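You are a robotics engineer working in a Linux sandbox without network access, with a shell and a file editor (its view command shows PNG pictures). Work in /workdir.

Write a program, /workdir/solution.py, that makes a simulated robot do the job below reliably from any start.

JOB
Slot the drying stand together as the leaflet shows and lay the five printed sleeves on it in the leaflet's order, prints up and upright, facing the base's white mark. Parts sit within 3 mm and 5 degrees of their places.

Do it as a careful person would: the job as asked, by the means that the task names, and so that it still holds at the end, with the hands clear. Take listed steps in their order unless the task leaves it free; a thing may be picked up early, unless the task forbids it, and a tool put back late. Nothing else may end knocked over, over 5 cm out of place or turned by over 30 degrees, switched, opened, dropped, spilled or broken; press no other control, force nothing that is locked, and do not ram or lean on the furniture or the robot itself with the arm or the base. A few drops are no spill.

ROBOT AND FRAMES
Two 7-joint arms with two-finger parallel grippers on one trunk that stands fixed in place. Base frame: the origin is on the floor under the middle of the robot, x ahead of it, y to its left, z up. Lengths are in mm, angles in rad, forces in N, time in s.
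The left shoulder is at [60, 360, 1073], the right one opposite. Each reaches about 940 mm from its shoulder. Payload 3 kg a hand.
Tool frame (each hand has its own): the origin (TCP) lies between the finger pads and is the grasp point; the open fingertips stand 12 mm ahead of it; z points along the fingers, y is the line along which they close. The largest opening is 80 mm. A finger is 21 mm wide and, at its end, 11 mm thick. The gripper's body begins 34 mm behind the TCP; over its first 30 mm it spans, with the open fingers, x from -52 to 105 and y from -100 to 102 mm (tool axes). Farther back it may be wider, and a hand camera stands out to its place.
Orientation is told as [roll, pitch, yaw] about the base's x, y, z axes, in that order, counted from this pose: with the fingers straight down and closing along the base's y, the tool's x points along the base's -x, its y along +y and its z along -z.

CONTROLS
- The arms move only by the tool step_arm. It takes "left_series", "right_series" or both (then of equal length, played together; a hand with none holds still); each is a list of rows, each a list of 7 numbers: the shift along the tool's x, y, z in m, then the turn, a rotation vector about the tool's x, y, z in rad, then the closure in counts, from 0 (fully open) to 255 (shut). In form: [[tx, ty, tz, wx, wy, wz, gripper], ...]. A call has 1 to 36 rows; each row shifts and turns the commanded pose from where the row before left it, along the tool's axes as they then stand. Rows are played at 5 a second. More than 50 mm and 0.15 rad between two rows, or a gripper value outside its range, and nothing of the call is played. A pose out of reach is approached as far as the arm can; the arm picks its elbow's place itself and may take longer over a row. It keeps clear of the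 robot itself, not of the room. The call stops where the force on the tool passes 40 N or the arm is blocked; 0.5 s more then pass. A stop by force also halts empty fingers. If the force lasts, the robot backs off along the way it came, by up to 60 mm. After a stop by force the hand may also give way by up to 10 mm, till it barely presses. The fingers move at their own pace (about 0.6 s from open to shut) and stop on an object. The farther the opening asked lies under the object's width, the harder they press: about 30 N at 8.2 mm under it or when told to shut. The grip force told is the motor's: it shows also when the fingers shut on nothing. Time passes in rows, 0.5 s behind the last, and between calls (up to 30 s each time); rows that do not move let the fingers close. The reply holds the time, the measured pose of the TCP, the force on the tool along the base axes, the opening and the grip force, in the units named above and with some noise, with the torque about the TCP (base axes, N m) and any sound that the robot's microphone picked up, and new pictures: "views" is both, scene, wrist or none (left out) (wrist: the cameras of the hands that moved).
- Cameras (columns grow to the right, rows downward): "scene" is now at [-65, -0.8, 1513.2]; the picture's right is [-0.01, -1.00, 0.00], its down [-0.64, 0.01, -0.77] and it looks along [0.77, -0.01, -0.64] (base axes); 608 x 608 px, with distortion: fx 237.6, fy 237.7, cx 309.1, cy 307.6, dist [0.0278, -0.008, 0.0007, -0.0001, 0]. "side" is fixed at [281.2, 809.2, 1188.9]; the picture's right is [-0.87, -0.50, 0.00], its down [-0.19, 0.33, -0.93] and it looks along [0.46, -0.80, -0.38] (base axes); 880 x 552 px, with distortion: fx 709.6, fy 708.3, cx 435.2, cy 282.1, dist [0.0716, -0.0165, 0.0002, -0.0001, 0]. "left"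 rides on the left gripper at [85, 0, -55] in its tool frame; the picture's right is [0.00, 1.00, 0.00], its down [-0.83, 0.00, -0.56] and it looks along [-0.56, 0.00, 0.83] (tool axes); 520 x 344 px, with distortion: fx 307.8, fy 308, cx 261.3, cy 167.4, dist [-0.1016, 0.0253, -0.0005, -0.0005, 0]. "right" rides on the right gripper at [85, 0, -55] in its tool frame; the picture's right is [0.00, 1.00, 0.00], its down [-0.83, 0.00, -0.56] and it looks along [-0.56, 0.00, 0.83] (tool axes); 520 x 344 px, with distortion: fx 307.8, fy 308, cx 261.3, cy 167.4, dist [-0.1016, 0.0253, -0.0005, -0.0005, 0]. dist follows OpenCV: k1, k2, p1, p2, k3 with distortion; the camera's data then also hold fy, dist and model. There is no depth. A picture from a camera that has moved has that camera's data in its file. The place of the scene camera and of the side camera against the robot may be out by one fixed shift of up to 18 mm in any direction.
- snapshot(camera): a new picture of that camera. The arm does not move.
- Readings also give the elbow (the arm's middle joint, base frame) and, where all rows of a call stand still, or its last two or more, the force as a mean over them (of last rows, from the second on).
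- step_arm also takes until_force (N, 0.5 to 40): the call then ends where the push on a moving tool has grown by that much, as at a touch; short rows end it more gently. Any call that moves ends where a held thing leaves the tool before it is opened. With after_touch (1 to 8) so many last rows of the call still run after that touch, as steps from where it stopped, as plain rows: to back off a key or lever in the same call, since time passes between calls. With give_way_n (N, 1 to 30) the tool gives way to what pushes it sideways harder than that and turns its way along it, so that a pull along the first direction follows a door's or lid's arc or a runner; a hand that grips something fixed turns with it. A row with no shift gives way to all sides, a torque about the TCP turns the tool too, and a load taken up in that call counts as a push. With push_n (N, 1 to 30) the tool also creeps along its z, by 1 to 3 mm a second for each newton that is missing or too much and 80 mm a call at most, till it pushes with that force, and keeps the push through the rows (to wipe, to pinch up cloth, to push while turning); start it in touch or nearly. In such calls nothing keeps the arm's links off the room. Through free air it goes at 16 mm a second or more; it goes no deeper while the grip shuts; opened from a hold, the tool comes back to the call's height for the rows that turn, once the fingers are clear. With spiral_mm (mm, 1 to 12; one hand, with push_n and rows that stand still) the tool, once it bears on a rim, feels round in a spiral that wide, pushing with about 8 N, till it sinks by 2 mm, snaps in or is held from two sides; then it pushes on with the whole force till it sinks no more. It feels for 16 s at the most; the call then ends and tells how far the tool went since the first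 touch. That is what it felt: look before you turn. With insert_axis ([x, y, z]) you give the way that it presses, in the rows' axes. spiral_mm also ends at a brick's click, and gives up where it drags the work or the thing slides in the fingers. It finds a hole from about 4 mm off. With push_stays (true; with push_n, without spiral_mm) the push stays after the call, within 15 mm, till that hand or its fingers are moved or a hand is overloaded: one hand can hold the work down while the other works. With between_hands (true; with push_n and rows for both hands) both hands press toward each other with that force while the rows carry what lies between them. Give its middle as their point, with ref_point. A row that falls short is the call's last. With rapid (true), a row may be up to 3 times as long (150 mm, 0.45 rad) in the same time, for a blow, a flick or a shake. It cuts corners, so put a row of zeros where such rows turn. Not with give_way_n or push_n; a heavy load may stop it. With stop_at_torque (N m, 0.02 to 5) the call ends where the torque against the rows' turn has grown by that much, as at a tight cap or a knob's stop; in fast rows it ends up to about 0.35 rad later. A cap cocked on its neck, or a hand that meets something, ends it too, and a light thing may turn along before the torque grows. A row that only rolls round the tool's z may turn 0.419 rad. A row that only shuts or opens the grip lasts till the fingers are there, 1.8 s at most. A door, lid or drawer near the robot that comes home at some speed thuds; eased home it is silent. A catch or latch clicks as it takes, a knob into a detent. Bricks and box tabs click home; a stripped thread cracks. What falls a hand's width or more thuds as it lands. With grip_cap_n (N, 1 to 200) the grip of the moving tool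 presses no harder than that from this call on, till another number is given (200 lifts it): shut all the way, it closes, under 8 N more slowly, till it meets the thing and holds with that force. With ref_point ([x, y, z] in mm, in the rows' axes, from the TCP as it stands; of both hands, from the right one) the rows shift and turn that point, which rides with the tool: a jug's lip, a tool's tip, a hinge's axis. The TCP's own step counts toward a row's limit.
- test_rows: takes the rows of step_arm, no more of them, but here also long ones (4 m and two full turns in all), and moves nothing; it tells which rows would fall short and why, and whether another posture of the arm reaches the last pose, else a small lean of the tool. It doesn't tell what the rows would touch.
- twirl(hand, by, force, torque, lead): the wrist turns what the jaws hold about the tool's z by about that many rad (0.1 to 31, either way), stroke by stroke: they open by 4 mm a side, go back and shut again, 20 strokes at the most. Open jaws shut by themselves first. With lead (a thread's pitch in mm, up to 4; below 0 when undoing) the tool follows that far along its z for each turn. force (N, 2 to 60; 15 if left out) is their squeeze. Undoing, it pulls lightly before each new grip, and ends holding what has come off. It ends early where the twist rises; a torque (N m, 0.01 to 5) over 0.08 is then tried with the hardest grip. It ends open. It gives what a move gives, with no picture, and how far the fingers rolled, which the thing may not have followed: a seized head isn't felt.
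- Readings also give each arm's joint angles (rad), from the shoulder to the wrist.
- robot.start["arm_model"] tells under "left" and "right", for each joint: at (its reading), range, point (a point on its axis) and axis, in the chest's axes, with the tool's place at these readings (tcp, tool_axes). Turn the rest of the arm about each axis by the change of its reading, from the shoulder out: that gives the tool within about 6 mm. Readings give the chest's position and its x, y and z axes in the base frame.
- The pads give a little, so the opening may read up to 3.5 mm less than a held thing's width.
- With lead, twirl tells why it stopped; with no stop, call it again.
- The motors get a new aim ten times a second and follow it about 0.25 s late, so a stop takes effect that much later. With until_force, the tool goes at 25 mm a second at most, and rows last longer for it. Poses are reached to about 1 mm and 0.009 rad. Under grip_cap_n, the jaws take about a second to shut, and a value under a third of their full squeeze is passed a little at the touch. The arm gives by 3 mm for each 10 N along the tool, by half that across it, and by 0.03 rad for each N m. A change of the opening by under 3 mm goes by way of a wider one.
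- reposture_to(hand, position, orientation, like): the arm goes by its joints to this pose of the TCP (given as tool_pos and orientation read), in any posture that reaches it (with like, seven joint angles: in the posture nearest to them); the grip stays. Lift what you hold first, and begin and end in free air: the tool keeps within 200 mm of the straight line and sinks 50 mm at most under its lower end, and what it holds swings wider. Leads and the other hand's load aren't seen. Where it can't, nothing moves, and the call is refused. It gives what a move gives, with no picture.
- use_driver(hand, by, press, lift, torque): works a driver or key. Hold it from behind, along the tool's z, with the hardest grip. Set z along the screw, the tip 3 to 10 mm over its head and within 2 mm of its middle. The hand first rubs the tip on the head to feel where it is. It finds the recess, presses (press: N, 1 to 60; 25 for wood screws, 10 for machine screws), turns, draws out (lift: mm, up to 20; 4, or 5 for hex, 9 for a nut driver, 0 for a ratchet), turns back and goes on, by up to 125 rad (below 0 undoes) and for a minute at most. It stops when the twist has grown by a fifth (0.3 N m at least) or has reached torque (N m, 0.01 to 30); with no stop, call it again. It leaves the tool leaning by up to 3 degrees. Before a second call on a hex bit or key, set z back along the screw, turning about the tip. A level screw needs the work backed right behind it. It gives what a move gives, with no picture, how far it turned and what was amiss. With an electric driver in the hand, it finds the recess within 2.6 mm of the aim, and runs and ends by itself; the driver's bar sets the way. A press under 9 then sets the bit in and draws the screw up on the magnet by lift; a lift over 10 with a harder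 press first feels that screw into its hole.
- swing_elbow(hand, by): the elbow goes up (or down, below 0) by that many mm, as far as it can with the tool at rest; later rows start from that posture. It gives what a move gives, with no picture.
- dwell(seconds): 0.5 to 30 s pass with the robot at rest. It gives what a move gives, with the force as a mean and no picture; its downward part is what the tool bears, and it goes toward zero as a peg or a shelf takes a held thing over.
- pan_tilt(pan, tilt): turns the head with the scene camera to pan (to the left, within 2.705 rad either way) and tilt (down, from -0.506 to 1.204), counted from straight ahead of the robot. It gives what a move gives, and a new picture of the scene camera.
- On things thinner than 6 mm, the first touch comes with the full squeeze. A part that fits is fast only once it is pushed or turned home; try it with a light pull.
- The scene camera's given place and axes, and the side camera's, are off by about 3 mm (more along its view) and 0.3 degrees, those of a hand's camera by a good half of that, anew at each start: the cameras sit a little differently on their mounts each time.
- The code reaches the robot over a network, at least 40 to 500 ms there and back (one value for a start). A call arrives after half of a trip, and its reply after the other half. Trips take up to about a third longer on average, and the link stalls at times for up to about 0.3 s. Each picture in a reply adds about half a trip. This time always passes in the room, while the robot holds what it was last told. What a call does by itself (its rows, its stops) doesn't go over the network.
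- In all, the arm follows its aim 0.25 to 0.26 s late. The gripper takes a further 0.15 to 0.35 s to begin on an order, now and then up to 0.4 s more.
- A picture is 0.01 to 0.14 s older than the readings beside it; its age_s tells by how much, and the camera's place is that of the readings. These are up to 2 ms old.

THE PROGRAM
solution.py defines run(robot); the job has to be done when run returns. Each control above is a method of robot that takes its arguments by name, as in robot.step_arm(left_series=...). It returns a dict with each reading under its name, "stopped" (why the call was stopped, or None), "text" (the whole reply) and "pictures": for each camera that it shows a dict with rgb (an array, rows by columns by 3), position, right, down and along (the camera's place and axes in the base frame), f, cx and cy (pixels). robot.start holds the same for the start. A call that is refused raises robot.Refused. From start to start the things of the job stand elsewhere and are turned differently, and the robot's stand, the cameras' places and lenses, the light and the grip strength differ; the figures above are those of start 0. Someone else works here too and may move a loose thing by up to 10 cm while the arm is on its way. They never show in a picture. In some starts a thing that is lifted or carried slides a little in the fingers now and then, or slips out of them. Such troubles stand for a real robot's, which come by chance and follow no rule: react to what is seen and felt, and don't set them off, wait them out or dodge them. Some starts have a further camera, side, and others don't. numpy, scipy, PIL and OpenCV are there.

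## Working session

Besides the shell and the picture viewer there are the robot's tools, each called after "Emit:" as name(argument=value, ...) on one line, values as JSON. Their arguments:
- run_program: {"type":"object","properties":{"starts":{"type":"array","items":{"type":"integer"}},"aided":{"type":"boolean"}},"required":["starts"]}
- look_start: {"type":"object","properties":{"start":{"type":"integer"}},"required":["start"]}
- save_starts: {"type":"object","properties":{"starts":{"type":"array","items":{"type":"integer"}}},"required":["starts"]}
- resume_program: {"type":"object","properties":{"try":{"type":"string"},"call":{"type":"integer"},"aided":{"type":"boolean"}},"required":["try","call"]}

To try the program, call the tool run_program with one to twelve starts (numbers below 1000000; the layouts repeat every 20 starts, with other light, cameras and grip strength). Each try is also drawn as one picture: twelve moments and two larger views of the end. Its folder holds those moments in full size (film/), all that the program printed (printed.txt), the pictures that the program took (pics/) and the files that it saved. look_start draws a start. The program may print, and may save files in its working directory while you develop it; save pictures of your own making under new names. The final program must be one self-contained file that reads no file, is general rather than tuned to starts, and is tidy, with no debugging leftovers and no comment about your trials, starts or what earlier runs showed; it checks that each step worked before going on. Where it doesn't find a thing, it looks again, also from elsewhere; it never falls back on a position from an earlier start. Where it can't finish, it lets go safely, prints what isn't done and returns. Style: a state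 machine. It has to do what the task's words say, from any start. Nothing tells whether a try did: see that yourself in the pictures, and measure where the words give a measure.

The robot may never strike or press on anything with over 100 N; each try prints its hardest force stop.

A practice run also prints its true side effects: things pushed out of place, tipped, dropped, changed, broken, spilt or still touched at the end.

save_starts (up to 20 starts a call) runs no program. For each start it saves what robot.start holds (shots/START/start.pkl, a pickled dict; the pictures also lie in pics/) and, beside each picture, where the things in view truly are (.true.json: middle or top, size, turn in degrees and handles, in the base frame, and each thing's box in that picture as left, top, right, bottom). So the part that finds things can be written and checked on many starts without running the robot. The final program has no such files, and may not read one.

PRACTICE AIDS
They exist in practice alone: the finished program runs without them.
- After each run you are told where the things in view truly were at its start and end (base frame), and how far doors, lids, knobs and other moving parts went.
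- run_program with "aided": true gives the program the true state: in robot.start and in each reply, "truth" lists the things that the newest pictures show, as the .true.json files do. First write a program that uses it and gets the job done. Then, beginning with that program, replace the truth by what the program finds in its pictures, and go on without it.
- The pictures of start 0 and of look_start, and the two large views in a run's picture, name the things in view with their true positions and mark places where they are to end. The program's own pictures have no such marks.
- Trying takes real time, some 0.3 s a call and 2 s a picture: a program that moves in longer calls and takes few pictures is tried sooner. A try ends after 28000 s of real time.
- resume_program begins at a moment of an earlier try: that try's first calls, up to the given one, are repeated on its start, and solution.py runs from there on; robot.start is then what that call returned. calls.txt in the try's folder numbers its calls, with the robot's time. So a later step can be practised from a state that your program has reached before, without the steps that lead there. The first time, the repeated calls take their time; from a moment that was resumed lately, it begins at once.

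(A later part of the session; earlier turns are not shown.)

```bash
cd /workdir && cat src/f_bench.py
```

```text
# ---------------------------------------------------------------------------- finding things

SLATS = {"bearer": BEARER, "rail": RAIL, "guard": GUARD}
HUES = {"red": 357, "orange": 28, "green": 128, "blue": 215, "purple": 282}
BENCH_MIDDLE = shift(600, 0, 767)
RACK_LEVEL, BOARD_LEVEL, TRAVEL_LEVEL = -19.2, -9.0, 160.0
ALL_ROUND = np.radians(np.arange(-180, 180, 1.5))

# How far a body may be off along and about its own axes when it is fitted.
SLIDING = np.array([10, 10, 0.3, 0, 0, 0.1])
RESTING = np.array([5, 5, 2, 0.05, 0.02, 0.05])
FALLEN = np.array([8, 8, 8, 0.3, 0.08, 0.08])

# Ways to look at a point: azimuth from the arm's own bearing, elevation in degrees, distance.
CALIBRATION_LOOKS = ((0.55, 73, 330), (0.55, 42, 260), (-0.25, 56, 210), (-1.0, 78, 300), (-1.0, 45, 280), (1.25, 70, 230))
SEARCH_LOOKS = ((0.0, 62, 330), (-0.9, 62, 340), (0.9, 62, 340), (0.0, 80, 380), (0.0, 45, 330), (-0.5, 45, 360),
                (0.5, 45, 360), (-1.4, 75, 330), (1.4, 75, 330))


def ink_names(colours):
    """For colours relative to white: the number of the nearest ink in HUES, and how strong the colour is."""
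    hue, saturation, _ = np.moveaxis(cv2.cvtColor(colours.reshape(-1, 1, 3).astype(np.float32), cv2.COLOR_RGB2HSV), 2, 0)
    miss = np.abs(wrap(np.radians(hue - list(HUES.values()))))
    return miss.argmin(axis=1).reshape(colours.shape[:-1]), saturation.reshape(colours.shape[:-1])


def colours_on(views, body, points, others=()):
    points = apply(body.pose, points)
    seen = [sample(view.rgb, view.project(points))[view.clear(points, others)] for view in views]
    return np.vstack(seen) + 1


def ink_of(views, body, others=()):
    """The colour of a sleeve's print, or None if there is none to be seen."""
    rim = colours_on(views, body, [(x, y, 3) for x in (-116, -105, -98, 114, 119) for y in (-14, 0, 14)], others)
    field = colours_on(views, body, [(x, y, 3) for x in range(-85, 101, 5) for y in (-15, 15)], others)
    if len(rim) < 3 or len(field) < 10:
        return None
    inks, strength = ink_names(field / np.median(rim, axis=0))
    votes = np.bincount(inks[strength > 0.25], minlength=len(HUES))
    return list(HUES)[votes.argmax()] if votes.max() > 0.5 * len(field) else None


def other_ink(views, part, others):
    """Whether a part is a sleeve that shows another colour than the one it is taken for."""
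    return part.shape is SLEEVE and ink_of(views, part, others) not in (None, part.name)


def order_on(view, leaflet):
    """The sleeves from back to front as the leaflet's view from above shows them, or None."""
    across, down = np.meshgrid(np.arange(-75, 76), np.arange(70, -56, -1))
    page = sample(view.rgb, view.project(apply(leaflet.pose, np.dstack([across + PANEL[0], down + PANEL[1], 0 * down]))))
    inks, strength = ink_names((page + 1) / np.percentile(page + 1, 85, axis=(0, 1)))
    bars = np.array([cv2.blur(np.float32((inks == k) & (strength > 0.3) & (page.max(axis=2) > 0.3 * page.max())), (45, 5))
                     for k in range(len(HUES))])
    stack = np.array([bars[:, 13 * row:len(page) - 13 * (4 - row)] for row in range(5)])
    weakest = stack.max(axis=1).min(axis=0)
    row, column = np.unravel_index(weakest.argmax(), weakest.shape)
    order = [list(HUES)[k] for k in stack[:, :, row, column].argmax(axis=1)]
    debug.page(page, weakest.max(), order)  # dbg
    return order if weakest.max() > 0.35 and len(set(order)) == len(HUES) else None


def best_fit(views, body, starts, play, others=(), reaches=(4, 3, 2, 2)):
    """The body as fitted from the best of these poses, and how well the pictures bear it out."""
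    finds, shares = [body.at(start) for start in starts], []
    for find in finds:
        fit(views, {find: play}, others, reaches=reaches)
        share, points = agreement(views, find, others)
        shares.append(share * points / (points + 10))
    debug.say("  best_fit", body.name, len(finds), [(debug.ps(finds[i].pose), round(shares[i], 2)) for i in np.argsort(shares)[::-1][:3]])  # dbg
    return (finds[np.argmax(shares)], max(shares)) if finds else (body, 0.0)


def locate(views, body, frame, reach, angles, cell, play, others=(), count=4):
    return best_fit(views, body, [place for _, place in search(views, body, frame, reach, angles, cell, count)], play, others)


def gone(views, body, others):
    """Whether the views would show a body and don't."""
    share, points = agreement(views, body, others)
    return points > 60 and share < 0.5


class Bench:
    """The two hands and what is known about the things in front of them."""

    def __init__(self, robot):
        self.robot, readings = robot, dict(robot.start)
        self.hands = [Hand(robot, name, readings) for name in ("left", "right")]
        self.base, self.leaflet = Body("base", BASE, BENCH_MIDDLE), None
        self.loose, self.fixed = [], []
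        self.lost = []        # parts whose poses are not known any more, each with a spot where it may be
        self.bumps = []       # where the fingertips have met something unknown
        self.head = Mount()
        self.setbacks = 0     # since the last part went into its place; they vary the next attempt

    @property
    def things(self):
        return [self.base] + self.fixed + self.loose + [self.leaflet] * (self.leaflet is not None)

    @property
    def table(self):
        return self.base.pose[2, 3] - BASE_HEIGHT

    def besides(self, body):
        return [thing for thing in self.things if thing is not body]

    def other(self, hand):
        return self.hands[1 - self.hands.index(hand)]

    def nearest_first(self, point):
        return sorted(self.hands, key=lambda hand: np.linalg.norm(hand.shoulder - point))

    def level(self, point, above_base):
        return shift(point[0], point[1], self.base.pose[2, 3] + above_base)

    def move_stand(self, place):
        change = place @ np.linalg.inv(self.base.pose)
        for body in [self.base] + self.fixed:
            body.pose = change @ body.pose

    # Getting about.

    def route(self, hand, goal):
        """Stations that lead over everything; a part is carried no higher than it has to be."""
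        floor = self.base.pose[2, 3] + TRAVEL_LEVEL
        if hand.load is not None:
            tops = [thing.points[:, 2].max() for thing in self.besides(hand.load) if thing is not self.leaflet]
            hangs = [tool[2, 3] - body.points[:, 2].min() for tool in (hand.aim, goal)
                     for body in gripper(tool, hand.opening) + [hand.load.at(tool @ hand.hold)]]
            floor = max(tops + [self.table + 64]) + max(hangs) + 28
        return [raised(tool, floor - tool[2, 3]) for tool in (hand.aim, goal) if tool[2, 3] < floor - 1] + [goal]

    def crowded(self, hand, stations):
        """Whether the other arm stands in the way."""
        other = self.other(hand)
        balls = other.balls(other.tool)
        return min(ball_gap(hand.balls(tool), balls) for tool in hand.path(stations, 40.0, 0.25)) < 20

    def roomy(self, hand, tool, subject):
        """Whether a pose is in reach and clear of the leaflet and the parked arm.

        The room beside the bench is unknown, so the hand also stays within the robot's width or near its subject.
        """
        balls, other = hand.balls(tool), self.other(hand)
        return (ball_gap(balls, other.balls(other.home)) > 10
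                and np.max(hand.side * balls[:, 1] + balls[:, 3]) < max(500, hand.side * subject[1] + 260)
                and (self.leaflet is None or np.all(self.leaflet.distance(balls[:, :3]) > balls[:, 3] + 30))
                and hand.reaches(tool))

    def park(self, hand):
        if hand.load is None and apart(hand.tool, hand.home)[0] > 20:
            hand.fly(self.route(hand, hand.home))

    def travel(self, hand, goal):
        """Goes to a pose with the other arm out of the way."""
        self.park(self.other(hand))
        hand.fly(self.route(hand, goal))

    # Looking.

    def look(self, hand):
        return hand.look(self.other(hand))

    def tour(self, hand, target, looks):
        """Yields a view of a point from each of these ways that the hand can take up."""
        hand.width = 80
        for azimuth, elevation, distance in looks:
            tool = vantage(target, hand.bearing(target) + hand.side * azimuth, np.radians(elevation), distance)
            if self.roomy(hand, tool, target):
                self.park(self.other(hand))
                if hand.can_follow(self.route(hand, tool)):
                    self.travel(hand, tool)
                    yield self.look(hand)

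    def views_of(self, spot, count):
        looks = np.roll(SEARCH_LOOKS, -2 * max(self.setbacks - 1, 0), axis=0)
        tours = (self.tour(hand, spot, looks) for hand in self.nearest_first(spot))
        views = list(itertools.islice(itertools.chain.from_iterable(tours), count))
        if len(views) < 2:
            raise Setback("the hands cannot get a view of the place")
        return views

    def overview(self, pan, tilt):
        for hand in self.hands:
            self.park(hand)
        return View(self.robot.pan_tilt(pan=pan, tilt=tilt)["pictures"]["scene"], self.head)

    def spot_base(self, view):
        base, share = locate([view], self.base.at(BENCH_MIDDLE), BENCH_MIDDLE, 500, ALL_ROUND, 4, SLIDING, count=2)
        if share > 0.6:
            self.move_stand(base.pose)
        return share > 0.6

    def spot_leaflet(self, view):
        frame = self.level(self.base.pose[:3, 3] + [300, 0, 0], -BASE_HEIGHT)
        start = frame @ turn("z", -np.pi / 2) @ turn("x", LEAFLET_LEAN) @ shift(y=LEAFLET.high[1])
        leaflet, share = locate([view], Body("leaflet", LEAFLET, start), frame, 300, np.radians(np.arange(-40, 41, 2)),
                                4, [20, 2, 20, 0.005, 0.05, 0.03], count=10)
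        if share > 0.6:
            self.leaflet = leaflet
        debug.show("survey", [view], [self.base, leaflet])  # dbg
        return share > 0.6

    def calibrate(self):
        """Finds the errors of the hands' cameras, and with them the base's exact pose, from views of the base."""
        views = []
        for hand in self.hands:
            offsets = []
            for view in self.tour(hand, self.base.pose[:3, 3], CALIBRATION_LOOKS):
                nominal = hand.tool @ CAMERA
                twist = Rotation.from_matrix(view.told[:3, :3] @ nominal[:3, :3].T).as_rotvec()
                offsets.append(np.r_[view.told[:3, 3] - nominal[:3, 3], twist])
                views.append(view)
            if len(offsets) < 3:
                return False
            hand.mount.bias = from_twist(np.mean(offsets, axis=0))
        self.base.pose = search(views, self.base, self.base.pose, 130, ALL_ROUND, 3, 1)[0][1]
        fit(views, {self.base: [10, 10, 10, 0, 0, 0.1]}, mounts=[hand.mount for hand in self.hands],
            reaches=(10, 8, 6, 4, 3, 2, 2, 2))
        debug.say("calibrated", len(views), debug.ps(self.base.pose), [to_twist(h.mount.seat) for h in self.hands], [round(agreement([view], self.base)[0], 2) for view in views])  # dbg
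        debug.dump("calibrate", views)  # dbg
        return min(agreement([view], self.base)[0] for view in views) > 0.6

    def read_leaflet(self):
        panel = apply(self.leaflet.pose, [*PANEL[:2], 0])
        for hand in self.nearest_first(panel):
            facing = hand.side * wrap(heading(self.leaflet.pose) + np.pi / 2 - hand.bearing(panel))
            for view in self.tour(hand, panel, [(facing, 35, 270), (facing, 30, 350), (0, 40, 300), (0, 30, 430)]):
                order = order_on(view, self.leaflet)
                if order:
                    return order
        return None

    def follow_stand(self, views):
        """Brings the poses of the base and the parts on it up to date; tells whether the views show them."""
        frame = [self.base] + [part for part in self.fixed if part.name in SLATS]
        others = [thing for thing in self.things if thing not in frame]
        known = Body("stand", Cluster(frame), self.base.pose)
        stand, share = best_fit(views, known, [known.pose], [1, 1, 0, 0, 0, 0.008], others, reaches=(3, 2, 2))
        if share < 0.55:
            stand, share = locate(views, known, known.pose, 130, np.radians(np.arange(-45, 45, 1.0)), 2, SLIDING, others, 2)
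        debug.say("stand", debug.ps(stand.pose), round(share, 2))  # dbg
        if share > 0.5:
            self.move_stand(stand.pose)
        return share > 0.5

    def refit(self, views, part, play):
        """Brings the pose of a part that may have been nudged up to date; tells whether the views show it."""
        nudges = [(0, 0), (0, -2.5), (0, 2.5), (0, -5), (0, 5), (-5, 0), (5, 0)]
        found, share = best_fit(views, part, [part.pose @ shift(*nudge) for nudge in nudges], play, self.besides(part))
        debug.say("refit", part.name, debug.tw(inverse(part.pose) @ found.pose), round(share, 2))  # dbg
        shown = share > max(0.7 - 0.04 * self.setbacks, 0.5) and not other_ink(views, found, self.besides(part))
        if shown:
            part.pose = found.pose
        return shown

    def measure_hold(self, hand, views):
        """Finds how a part really sits in the fingers, from the other hand's view and the hand's own."""
        part, tool, others = hand.load, hand.tool, self.besides(hand.load)
        views, axes = [views[0], views[1].close_up()], np.abs(hand.hold[:3, :3]).T
        play = np.r_[axes @ [3, 0.3, 3], axes @ [0.01 if hand.span == SLAT_THICKNESS else 0.08, 0.05, 0.003]]
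        starts = [tool @ shift(z=slide) @ turn("y", pitch) @ hand.hold for slide in (0, 4, 8) for pitch in (0, -0.07, 0.07)]
        pads = tool @ turn("x", np.pi / 2)
        starts += [place for _, place in search(views[:1], part, pads, 30, np.radians(np.arange(-30, 30.1, 0.5)), 1, 2)]
        found, share = best_fit(views, part, starts, play, others)
        found, share = best_fit(views, part, [found.pose @ shift(x) for x in (0, -4, 4, -9, 9)], play, others)
        debug.say("held", part.name, "moved", debug.tw(inverse(part.pose) @ found.pose), round(share, 2), [np.round(agreement([v], found, others), 2).tolist() for v in views])  # dbg
        debug.truth("held", found)  # dbg
        if share > 0.5:
            part.pose, hand.hold = found.pose, inverse(tool) @ found.pose
        return share > 0.5

    # Parts that wait in their rack or on their board.

    def resting(self, name, point):
        if name in SLATS:
            return Body(name, SLATS[name], self.level(point, RACK_LEVEL))
        return Body(name, SLEEVE, self.level(point, BOARD_LEVEL))

    def hints(self, name, view):
        """Places where the head's picture shows something like that part, the likeliest first."""
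        part = self.resting("guard" if name in SLATS else name, self.base.pose[:3, 3])
        finds = [part.at(place) for _, place in search([view], part, part.pose, 620, ALL_ROUND, 3, 24)]
        middles = [find.middle for find in finds if self.base.distance(find.middle - [0, 0, 40]) > 5
                   and find.middle[0] > self.base.middle[0] - 220 and (name in SLATS or ink_of([view], find) == name)]
        spots = []
        for middle in middles:
            if all(np.linalg.norm(middle - spot) > 150 for spot in spots):
                spots.append(middle)
        debug.say("hints", name, np.round(spots).tolist())  # dbg
        return spots[:3]

    def take_stock(self, views, name, spot):
        """Notes the parts of that family which the views show at rest near a spot, and returns the new ones."""
        debug.dump("stock", views, spot=spot)  # dbg
        finds, taken = [], []
        for kind in SLATS if name in SLATS else [name]:
            part = self.resting(kind, spot)
            angles = np.radians(np.arange(0, 180 if kind in ("bearer", "guard") else 360, 1.0))
            finds += [(score, part.at(place)) for score, place in search(views, part, part.pose, 240, angles, 2, 14)]
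        finds = [find for score, find in sorted(finds, key=lambda entry: -entry[0]) if score > 0.25]
        for _ in range(3):
            fresh = []
            for find in finds:
                if gap([find], self.things + taken + fresh) > 3:
                    fresh.append(find)
            finds, others = [find for find in finds if find not in fresh], self.things + taken + fresh
            for find in fresh:
                fit(views, {find: RESTING}, others)
                find.name = ink_of(views, find, self.things) if name in HUES else find.name
            debug.say("inspect", [(f.name, debug.ps(f.pose), np.round(agreement(views, f, others), 2).tolist()) for f in fresh])  # dbg
            taken += [find for find in fresh if find.name and np.all(np.greater(agreement(views, find, others), (0.6, 60)))]
        debug.show("inspect", views, taken)  # dbg
        self.loose = [part for part in self.loose if part.name in SLATS or part.name not in [find.name for find in taken]] + taken
        return taken

    # Parts that have fallen or been moved, and may lie any way up.

    def lose(self, part, *spots):
        self.loose = [other for other in self.loose if other is not part]
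        self.lost = [(part, spot) for spot in spots or [part.middle]] + self.lost

    def lose_gone(self, views):
        """Gives up the poses of the loose parts that the views no longer show, and returns those parts."""
        moved = [part for part in self.loose if gone(views, part, self.things) or other_ink(views, part, self.things)]
        debug.say("gone", [part.name for part in moved])  # dbg
        for part in moved:
            self.lose(part)
        return moved

    def inspect(self, name, spot):
        views = self.views_of(spot, 3)
        self.lose_gone(views)
        return self.take_stock(views, name, spot)

    def seek(self, part, spot):
        """Looks for a lost part near a spot, and for what has moved with it; returns it if it is there."""
        views = self.views_of(self.level(spot, 10)[:3, 3], 4)
        self.follow_stand(views)
        debug.dump("seek", views, part=part, spot=spot)  # dbg
        found = self.pick_out(views, part, spot)
        moved = self.lose_gone(views)
        if moved:
            families = {other.shape is SLEEVE: other.name for other in moved}
            taken = [find for name in families.values() for find in self.take_stock(views, name, spot)]
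            found = found or next((find for find in taken if find.name == part.name), None) or self.pick_out(views, part, spot)
        if found:
            self.lost = [entry for entry in self.lost if entry[0] is not part]
        return found

    def pick_out(self, views, part, spot):
        def near(points):
            return (np.linalg.norm(points[..., :2] - spot[:2], axis=-1) < 300) & (np.abs(points[..., 2] - self.table - 70) < 68)

        def possible(body):
            core = 0.6 * body.points + 0.4 * body.middle
            return (all(np.mean(thing.distance(core) < 1) < 0.15 for thing in self.things)
                    and (part.name in SLATS or ink_of(views, body, self.things) == part.name))

        sketches, finds = [Strokes(view, self.things) for view in views], []
        for edge in straight_edges(sketches, near, 30):
            poses = poses_on_edge(part.shape, edge)
            poses = poses[(poses[:, 2, 2] > -0.6) & (np.abs(poses[:, 2, 0]) < 0.6)]
            poses = poses[(poses[:, 2, :3] @ part.shape.points[::9].T + poses[:, 2, 3:]).min(axis=1) > self.table - 6]
            scores = stroke_scores(sketches, part.shape, poses)
            finds += [(scores[index], part.at(poses[index])) for index in np.argsort(-scores)[:6]]
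            debug.edge(edge, scores, poses)  # dbg
        starts = [part.pose]
        for _, find in sorted(finds, key=lambda find: -find[0]):
            if len(starts) < 12 and all(np.dot(apart(find.pose, start), [1, 50]) > 8 for start in starts) and possible(find):
                starts.append(find.pose)
        found, share = best_fit(views, part, starts, FALLEN, self.things, reaches=(6, 5, 4, 3, 3, 2, 2))
        debug.say("sought", found.name, debug.ps(found.pose), round(share, 2))  # dbg
        debug.truth("sought", found)  # dbg
        debug.show("seek", views, [found], self.things)  # dbg
        if share < 0.6 or not possible(found):
            return None
        self.loose.append(found)
        for neighbour in self.loose[:-1]:
            if gap([neighbour], [found]) < 30:
                self.refit(views, neighbour, RESTING)
        return found
```

```bash
cd /workdir && cat src/g_plan.py
```

```text
# ---------------------------------------------------------------------------- planning

# A grip: the tool's pose in the part's frame before and after the fingers shut, the part's width between them,
# their opening on the way in, and how far they reach over the part.
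Grip = namedtuple("Grip", "cost tool held span width overlap")
# A plan: the goal is the part's pose in the base's frame.  With no place, the part is held out for the other hand.
Plan = namedtuple("Plan", "hand grip place goal")
# A shove: shut fingers at the tool pose move the part by a way, pressing on top of it or pushing from behind.
Shove = namedtuple("Shove", "hand part tool way on_top")
HALF_TURN = turn("z", np.pi)
LAYING_TILT = np.radians(8)
HOVER = 30.0


class Place:
    """Where a part belongs: its possible poses in the base's frame, and how far it sinks in on its way there."""

    def __init__(self, name, poses, depth):
        self.name, self.poses, self.depth = name, poses, depth
        self.shape, self.part = SLATS.get(name, SLEEVE), None

    def nearest_pose(self, base, part):
        return min((base.pose @ goal for goal in self.poses), key=lambda goal: apart(goal, part.pose)[1])

    def miss(self, base, part):
        """How far a part is off this place, along and about its own axes."""
        middle = shift(*part.shape.middle)
        return to_twist(inverse(self.nearest_pose(base, part) @ middle) @ part.pose @ middle)

    def takes(self, base, part):
        miss = self.miss(base, part)
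        return part.name == self.name and np.linalg.norm(miss[:3]) < 2.2 and np.linalg.norm(miss[3:]) < 0.07


def slat_places():
    steps = (("bearer", [shift(0, y, -TAB_DEPTH) for y in SLOTS], TAB_DEPTH),
             ("rail", [shift(x, 0, 8) @ turn("z", np.pi / 2) for x in (-70, 70)], 28.0),
             ("guard", [shift(x, 0, 8) @ turn("z", np.pi / 2) for x in (-133, 133)], 28.0))
    return [Place(name, [spot] if name == "rail" else [spot, spot @ HALF_TURN], depth)
            for name, spots, depth in steps for spot in spots]


def sleeve_places(order):
    return [Place(name, [shift(0, valley, 8 + VALLEY_HEIGHT) @ turn("x", SLOPE) @ shift(y=SLEEVE.high[1])], 22.0)
            for name, valley in zip(order, VALLEYS)]


def let_go_pose(goal, shape):
    """Where a part is let go.  A sleeve is held a little flatter than its slope, which keeps the palm off the stand."""
    if shape is not SLEEVE:
        return goal
    edge = shift(y=SLEEVE.high[1])
    return goal @ shift(y=0.7) @ edge @ turn("x", -LAYING_TILT) @ inverse(edge)


def grip_sites(shape, face):
    """Yields where the fingers can take a shape, from above or from a face: a frame on its surface, the width and
    height of what comes between them, and the depths that the TCP may go to."""
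    if shape is SLEEVE:
        for x in (0, 16, -15, 31, -30, 46, -45):
            yield shift(x, 0, 3), 44.0, 3.0, (-1.5, -4, -7.5)
    elif face:
        for x in (72, -78, 126, -126, 22, -28) if shape is RAIL else (48, -48, 80, -80, 115, -115):
            bottom, top = shape.section(x, 16)
            frame = shift(x, face * SLAT_THICKNESS / 2, (bottom + top) / 2) @ turn("x", -face * np.pi / 2)
            yield frame, top - bottom, SLAT_THICKNESS, (0, -4.5, -7)
    else:
        for x in VALLEYS[:-1] - 17 if shape is RAIL else range(-75, 76, 15):
            yield shift(x, 0, shape.section(x, 16)[1]), SLAT_THICKNESS, 24.0, (10, 7, 4, 0)


@functools.lru_cache(None)
def rolled_grips(shape, face, roll):
    """The grips on a shape with the hand rolled about its length by so many degrees."""
    found, sine, cosine = [], np.sin(np.radians(abs(roll))), np.cos(np.radians(roll))
    for site, span, height, depths in grip_sites(shape, face):
        rights_it = span < height
        for depth, tilt, flip in itertools.product(depths, range(-35, 36, 7), (0, np.pi)):
            overlap = 12 + depth - (0 if rights_it else span / 2 * sine)
            stance = turn("y", np.radians(tilt)) @ turn("z", flip) @ FINGERS_DOWN
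            tool = site @ shift(z=-depth) @ turn("x", np.radians(roll)) @ stance
            # A sleeve is best taken with a ring of its print under the hand's camera.
            off_centre = abs(site[0, 3] - (16 if shape is SLEEVE and tool[0, 0] > 0 else 0))
            if overlap > 3 and (rights_it or max(abs(roll), abs(tilt) - 5) <= 16):
                found.append(Grip(0.4 * off_centre + abs(tilt) + (1.5 if rights_it else 3) * abs(roll) - 2 * depth, tool,
                                  site @ shift(z=-depth) @ stance if rights_it else tool, span,
                                  span * cosine + height * sine + (6 if rights_it else 9), overlap))
    return found


def grips(part, edgewise=False, askew=True):
    """The ways to take a part from above: a slat by its faces or edgewise, a sleeve by its long edges."""
    face = np.sign(part.pose[2, 1]) * edgewise
    upright = np.degrees(np.arctan2(*(part.pose @ turn("x", -face * np.pi / 2))[2, 1:3] * [-1, 1]))
    rolls = np.unique(4 * np.round(np.clip([0, -8, 8, upright / 2, upright], -24, 24) / 4)) if askew else [0]
    return [grip for roll in rolls for grip in rolled_grips(part.shape, face, roll)
            if part.pose[2, :3] @ grip.tool[:3, 2] < -0.45]


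def fits_in(bench, hand, tool, width, part):
    """Whether the hand has room at a pose, where only its fingers may touch the part or the table."""
    solids = gripper(tool, width)
    lowest = [solid.points[:, 2].min() - bench.table for solid in solids]
    return (min(lowest[:2]) > -2 and min(lowest[2:]) > 22 and gap(solids[2:], [part]) > 2
            and gap(solids, bench.besides(part) + bench.bumps) > 1.2 and bench.roomy(hand, tool, tool[:3, 3]))


def takes_hold(bench, hand, part, grip):
    """Whether the hand has room for a grip and the fingers can shut with nothing else between them."""
    tool, others = part.pose @ grip.tool, bench.besides(part)
    righted = part.at(raised(tool @ inverse(grip.held), 10))
    return (fits_in(bench, hand, tool, grip.width, part) and gap(gripper(tool, grip.span)[:2], others) > 0
            and (np.allclose(grip.tool, grip.held) or gap([righted], others) > -1))


def may_fit(bench, part, choice):
    """A quick test of many grips at once, on a few points of the hand; it rules out most that do not fit."""
    solids = gripper(np.eye(4), 0)
    probes = np.vstack([solid.points[::11] for solid in solids])
    sides = np.concatenate([np.sign(solid.middle[1].round()) * np.ones(len(solid.points[::11])) for solid in solids])
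    points = np.array([apply(part.pose @ grip.tool, probes + np.outer(sides, [0, grip.width / 2, 0])) for grip in choice])
    clearance = [points[..., 2] - bench.table + np.where(sides, 2, -22)]
    clearance += [thing.distance(points) for thing in bench.besides(part) if thing.distance(part.middle) < 200]
    return np.min(clearance, axis=(0, 2)) > 0


def lets_go(bench, tool, grip, part):
    """Whether the hand has room to open at a pose."""
    return gap(gripper(tool, grip.span + 9), bench.besides(part)) > 1.2


def leeway(hand, tool):
    """The arm's slack at a pose and on the way down to it."""
    return min(hand.slack(tool), hand.slack(raised(tool, 110)))


def strain(hand, tools):
    """A cost for poses near the limits of the arm; infinite beyond them."""
    slack = min(leeway(hand, tool) for tool in tools)
    spins = [abs(hand.attitude(tool)[0] + hand.side * np.pi / 4) for tool in tools]
    return 0.3 * max(30 - slack, 0) + sum(spins) if slack > 0 else np.inf


def takings(bench, hand, part, choice, vary, useful=lambda grip: True):
    """Yields the grips with which a hand can get at a part, the best first; vary shuffles that order somewhat."""
    ranked = sorted(((grip.cost + vary * np.random.rand(), grip) for grip in choice), key=lambda entry: entry[0])
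    for first in range(0, len(ranked), 60):
        batch = ranked[first:first + 60]
        batch = [(cost + strain(hand, [part.pose @ grip.tool]), grip)
                 for cost, grip in itertools.compress(batch, may_fit(bench, part, [grip for _, grip in batch]))
                 if hand.slack(part.pose @ grip.tool) > 0 and useful(grip)]
        for cost, grip in sorted(batch, key=lambda entry: entry[0]):
            if np.isfinite(cost) and takes_hold(bench, hand, part, grip):
                yield grip


def deliveries(bench, hand, part, place, giver=(), vary=0):
    """Yields the plans by which a hand takes a part to a place; giver: the solids of a hand that holds it out."""
    def useful(grip):
        return any(hand.slack(rest @ grip.held) > 0 for rest in rests)

    rests = [bench.base.pose @ let_go_pose(goal, part.shape) for goal in place.poses]
    for grip in takings(bench, hand, part, grips(part, askew=not giver), vary, useful):
        solids = gripper(part.pose @ grip.tool, grip.width)
        if gap(solids, giver) > 12 and gap(solids[2:3], giver[2:3]) > 28:
            for cost, index in sorted((strain(hand, [rest @ grip.held]), index) for index, rest in enumerate(rests)):
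                tool = rests[index] @ grip.held
                if np.isfinite(cost) and hand.reaches(tool) and lets_go(bench, tool, grip, part):
                    yield Plan(hand, grip, place, place.poses[index])


def passes(bench, hand, part, places, vary=0):
    """Yields the plans by which a hand takes a slat that lies flat and holds it out for the other hand."""
    for grip in itertools.islice(takings(bench, hand, part, grips(part, edgewise=True), vary), 12):
        for lean in (45, 60):
            frame = bench.level(bench.base.middle, 175) @ turn("x", -hand.side * np.radians(lean))
            turned = max((frame @ turn("z", spin) @ FINGERS_DOWN @ inverse(grip.held) for spin in (0, np.pi)),
                         key=lambda place: place[2, 2])
            offer = pose(turned[:3, :3], frame[:3, 3]) @ shift(*-part.shape.middle)
            giver, before = gripper(offer @ grip.held, grip.width + 8), part.pose
            part.pose = offer
            works = hand.reaches(offer @ grip.held) and any(
                next(deliveries(bench, bench.other(hand), part, place, giver), None) for place in places)
            part.pose = before
            if works:
                yield Plan(hand, grip, None, inverse(bench.base.pose) @ offer)


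def routes(bench, part, places, vary):
    """Yields the plans that bring a part to one of these places, the handiest first."""
    giver = next((hand for hand in bench.hands if hand.load is part), None)
    hands = [bench.other(giver)] if giver else bench.nearest_first(part.middle)
    solids = gripper(giver.tool, giver.opening + 9) if giver else []
    for hand in hands:
        for place in sorted(places, key=lambda place: -np.linalg.norm(
                place.nearest_pose(bench.base, part)[:3, 3] - hand.shoulder)):
            yield from itertools.islice(deliveries(bench, hand, part, place, solids, vary), 8)
    if part.name in SLATS and not giver:
        for hand in hands:
            yield from itertools.islice(passes(bench, hand, part, places, vary), 8)


def first_in_reach(bench, part, plans):
    """The first of these plans that the arm confirms it can follow."""
    for plan in plans:
        ends = part.pose @ plan.grip.tool, bench.base.pose @ let_go_pose(plan.goal, part.shape) @ plan.grip.held
        stations = [raised(tool, by) for tool in ends for by in (110, 0, 110)]
        if bench.other(plan.hand).load is part:
            bench.park(plan.hand)
            stations = [ends[0] @ shift(z=-140), ends[0]]
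        bench.park(bench.other(plan.hand))
        if plan.hand.can_follow(stations):
            debug.say("plan", part.name, plan.hand.name, "pass" if plan.place is None else "", "grip", plan.grip.tool[:3, 3].round(1), plan.grip.tool[:3, :3][:, [0, 2]].T.round(2).tolist(), round(plan.grip.width), "slack", [round(plan.hand.slack(t)) for t in ends])  # dbg
            return plan
    return None


def plan_watch(bench, hand, tools):
    """Poses from which the other hand sees this one's part well while it works at the given poses, the best first."""
    watcher, options = bench.other(hand), []
    target = raised(tools[0] @ hand.hold, 20) @ shift(*hand.load.shape.middle)
    enough = (0, 0.1, 0.75) if hand.load.shape is SLEEVE else (0, 0.5, 0)
    busy = np.vstack([hand.balls(tool) for tool in tools])
    for azimuth, elevation, distance in itertools.product(np.radians(range(-180, 180, 15)), (32, 42, 55), (260, 310, 380)):
        tool = vantage(target[:3, 3], azimuth, np.radians(elevation), distance)
        if bench.roomy(watcher, tool, target[:3, 3]) and ball_gap(watcher.balls(tool), busy) > 45:
            squareness = np.minimum(np.abs((tool @ CAMERA)[:3, 2] @ tools[0][:3, :3]), enough).sum()
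            options.append((distance / 400 - 3 * squareness + apart(tool, watcher.home)[0] / 500, tool))
    return [tool for _, tool in sorted(options, key=lambda option: option[0])]


def shove_spots(part, way):
    """Yields where the fingertips can bear on a part: a cost, the spot, and whether it is on top of the part."""
    frame = shift(*part.middle) @ turn("z", np.arctan2(way[1], way[0]))
    points = apply(inverse(frame), part.points)
    if part.shape is not SLEEVE:
        for aside, depth in itertools.product((0, -8, 8, -16, 16), (18, 7)):
            lane = points[np.abs(points[:, 1] - aside) < 8]
            if len(lane):
                level = max(lane[lane[:, 0] < lane[:, 0].min() + 30, 2].max() - depth, lane[:, 2].min() + 2.5)
                behind = np.min(lane[:, 0] - 0.5 * np.maximum(lane[:, 2] - level, 0)) - 17
                yield abs(aside) - depth, apply(frame, [behind, aside, level]), False
    if abs(part.pose[2, 2 if part.shape is SLEEVE else 1]) > 0.8:
        for x in (0, -50, 50):
            column = apply(part.pose, part.shape.middle + [x, 0, 0]) + np.outer(np.arange(0, 40, 0.5), UP)
            yield 20 + abs(x), column[np.argmax(part.distance(column) > 0)], True


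def plan_shove(bench, part, way):
    """How shut fingers best move a part by a horizontal way, or None."""
    options, forward = [], np.arctan2(way[1], way[0])
    for (cost, spot, on_top), hand, lean, spin in itertools.product(
            shove_spots(part, way), bench.hands, (0, 15, 30), np.radians(range(0, 360, 45))):
        leaning = turn("z", hand.bearing(spot)) @ turn("y", -np.radians(lean)) @ turn("z", -hand.bearing(spot))
        tool = shift(*spot) @ leaning @ turn("z", forward + spin) @ FINGERS_DOWN @ shift(z=-12)
        stroke = way if on_top else way + 8 * unit(way)
        options.append((cost + lean + strain(hand, [tool, shift(*stroke) @ tool]), Shove(hand, part, tool, stroke, on_top)))
    for cost, shove in sorted(options, key=lambda option: option[0]):
        tools = [shift(*shove.way * share) @ shove.tool for share in (0, 0.25, 0.5, 0.75, 1)]
        if np.isfinite(cost) and all(fits_in(bench, shove.hand, raised(tool, 3 * shove.on_top), 0, part) for tool in tools):
            bench.park(bench.other(shove.hand))
            if shove.hand.can_follow([raised(tools[0], 110), tools[0], tools[-1]]):
                return shove
    return None


def plan_clearing(bench, part, places, vary):
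    """A shove that brings a part to where a hand can take it, or first gets another part out of its way.

    If no shove is sure to do that, one is made that at least changes how the part lies.
    """
    start, along, doubtful = part.pose, unit(part.pose[:3, 0] * [1, 1, 0]), []
    ways = [length * way for way in (along, -along, np.cross(along, UP), -np.cross(along, UP)) for length in (30, 50, 70, 95)]
    for way in sorted(ways, key=lambda way: np.linalg.norm(way) + 0.3 * way[0] + vary * np.random.rand()):
        swept = [part.at(shift(*way * share + 1.5 * UP) @ start) for share in (0.33, 0.67, 1)]
        struck = [thing for thing in bench.besides(part) if gap(swept, [thing]) < min(gap([part], [thing]), 0) - 0.8]
        toward_edge = swept[-1].middle[0] < min(part.middle[0] - 10, bench.base.middle[0] - 100)
        if toward_edge or any(thing not in bench.loose or thing.shape is not SLEEVE for thing in struck):
            continue
        # The part is tried out at its new place, with what lies in its way moved along.
        for body in [part] + struck:
            body.pose = shift(*way) @ body.pose
        works = next(routes(bench, part, places, 0), None)
        for body in [part] + struck:
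            body.pose = shift(*-way) @ body.pose
        foremost = max([part] + struck, key=lambda body: body.middle @ way)
        shove = works and plan_shove(bench, foremost, way)
        if shove:
            return shove
        doubtful += [] if works else [(foremost, way)]
    return next(filter(None, (plan_shove(bench, body, way) for body, way in doubtful)), None)


def needed_draw(bench, part, places, slack):
    """How far the stand has to come toward the robot for a part to reach one of these places with some slack."""
    hand = bench.nearest_first(part.middle)[0]
    options = [(bench.base.pose @ let_go_pose(goal, part.shape) @ grip.held, grip) for grip in grips(part, askew=False)
               if leeway(hand, part.pose @ grip.tool) > 0 for place in places for goal in place.poses]
    tools = [tool for tool, grip in sorted(options, key=lambda option: -leeway(hand, option[0]))[:60]
             if takes_hold(bench, hand, part, grip) and lets_go(bench, tool, grip, part)]
    return next((draw for draw in range(0, 120, 4) if any(leeway(hand, shift(-draw) @ tool) > slack for tool in tools)), 0)


def plan_draw(bench, way):
    """The hand, the seated slat and the grip by which the stand is pulled along a way without turning, or None."""
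    options = []
    for hand, part in itertools.product(bench.hands, [part for part in bench.fixed if part.name in SLATS]):
        for grip in itertools.islice(takings(bench, hand, part, grips(part, askew=False), 0), 4):
            tool = part.pose @ grip.tool
            lever = abs(np.cross(unit(way), tool[:3, 3] - bench.base.middle)[2])
            options.append((lever + grip.cost + strain(hand, [tool, shift(*way) @ tool]), hand, part, grip))
    cost, *best = min(options, key=lambda option: option[0], default=[np.inf])
    return best if np.isfinite(cost) else None
```

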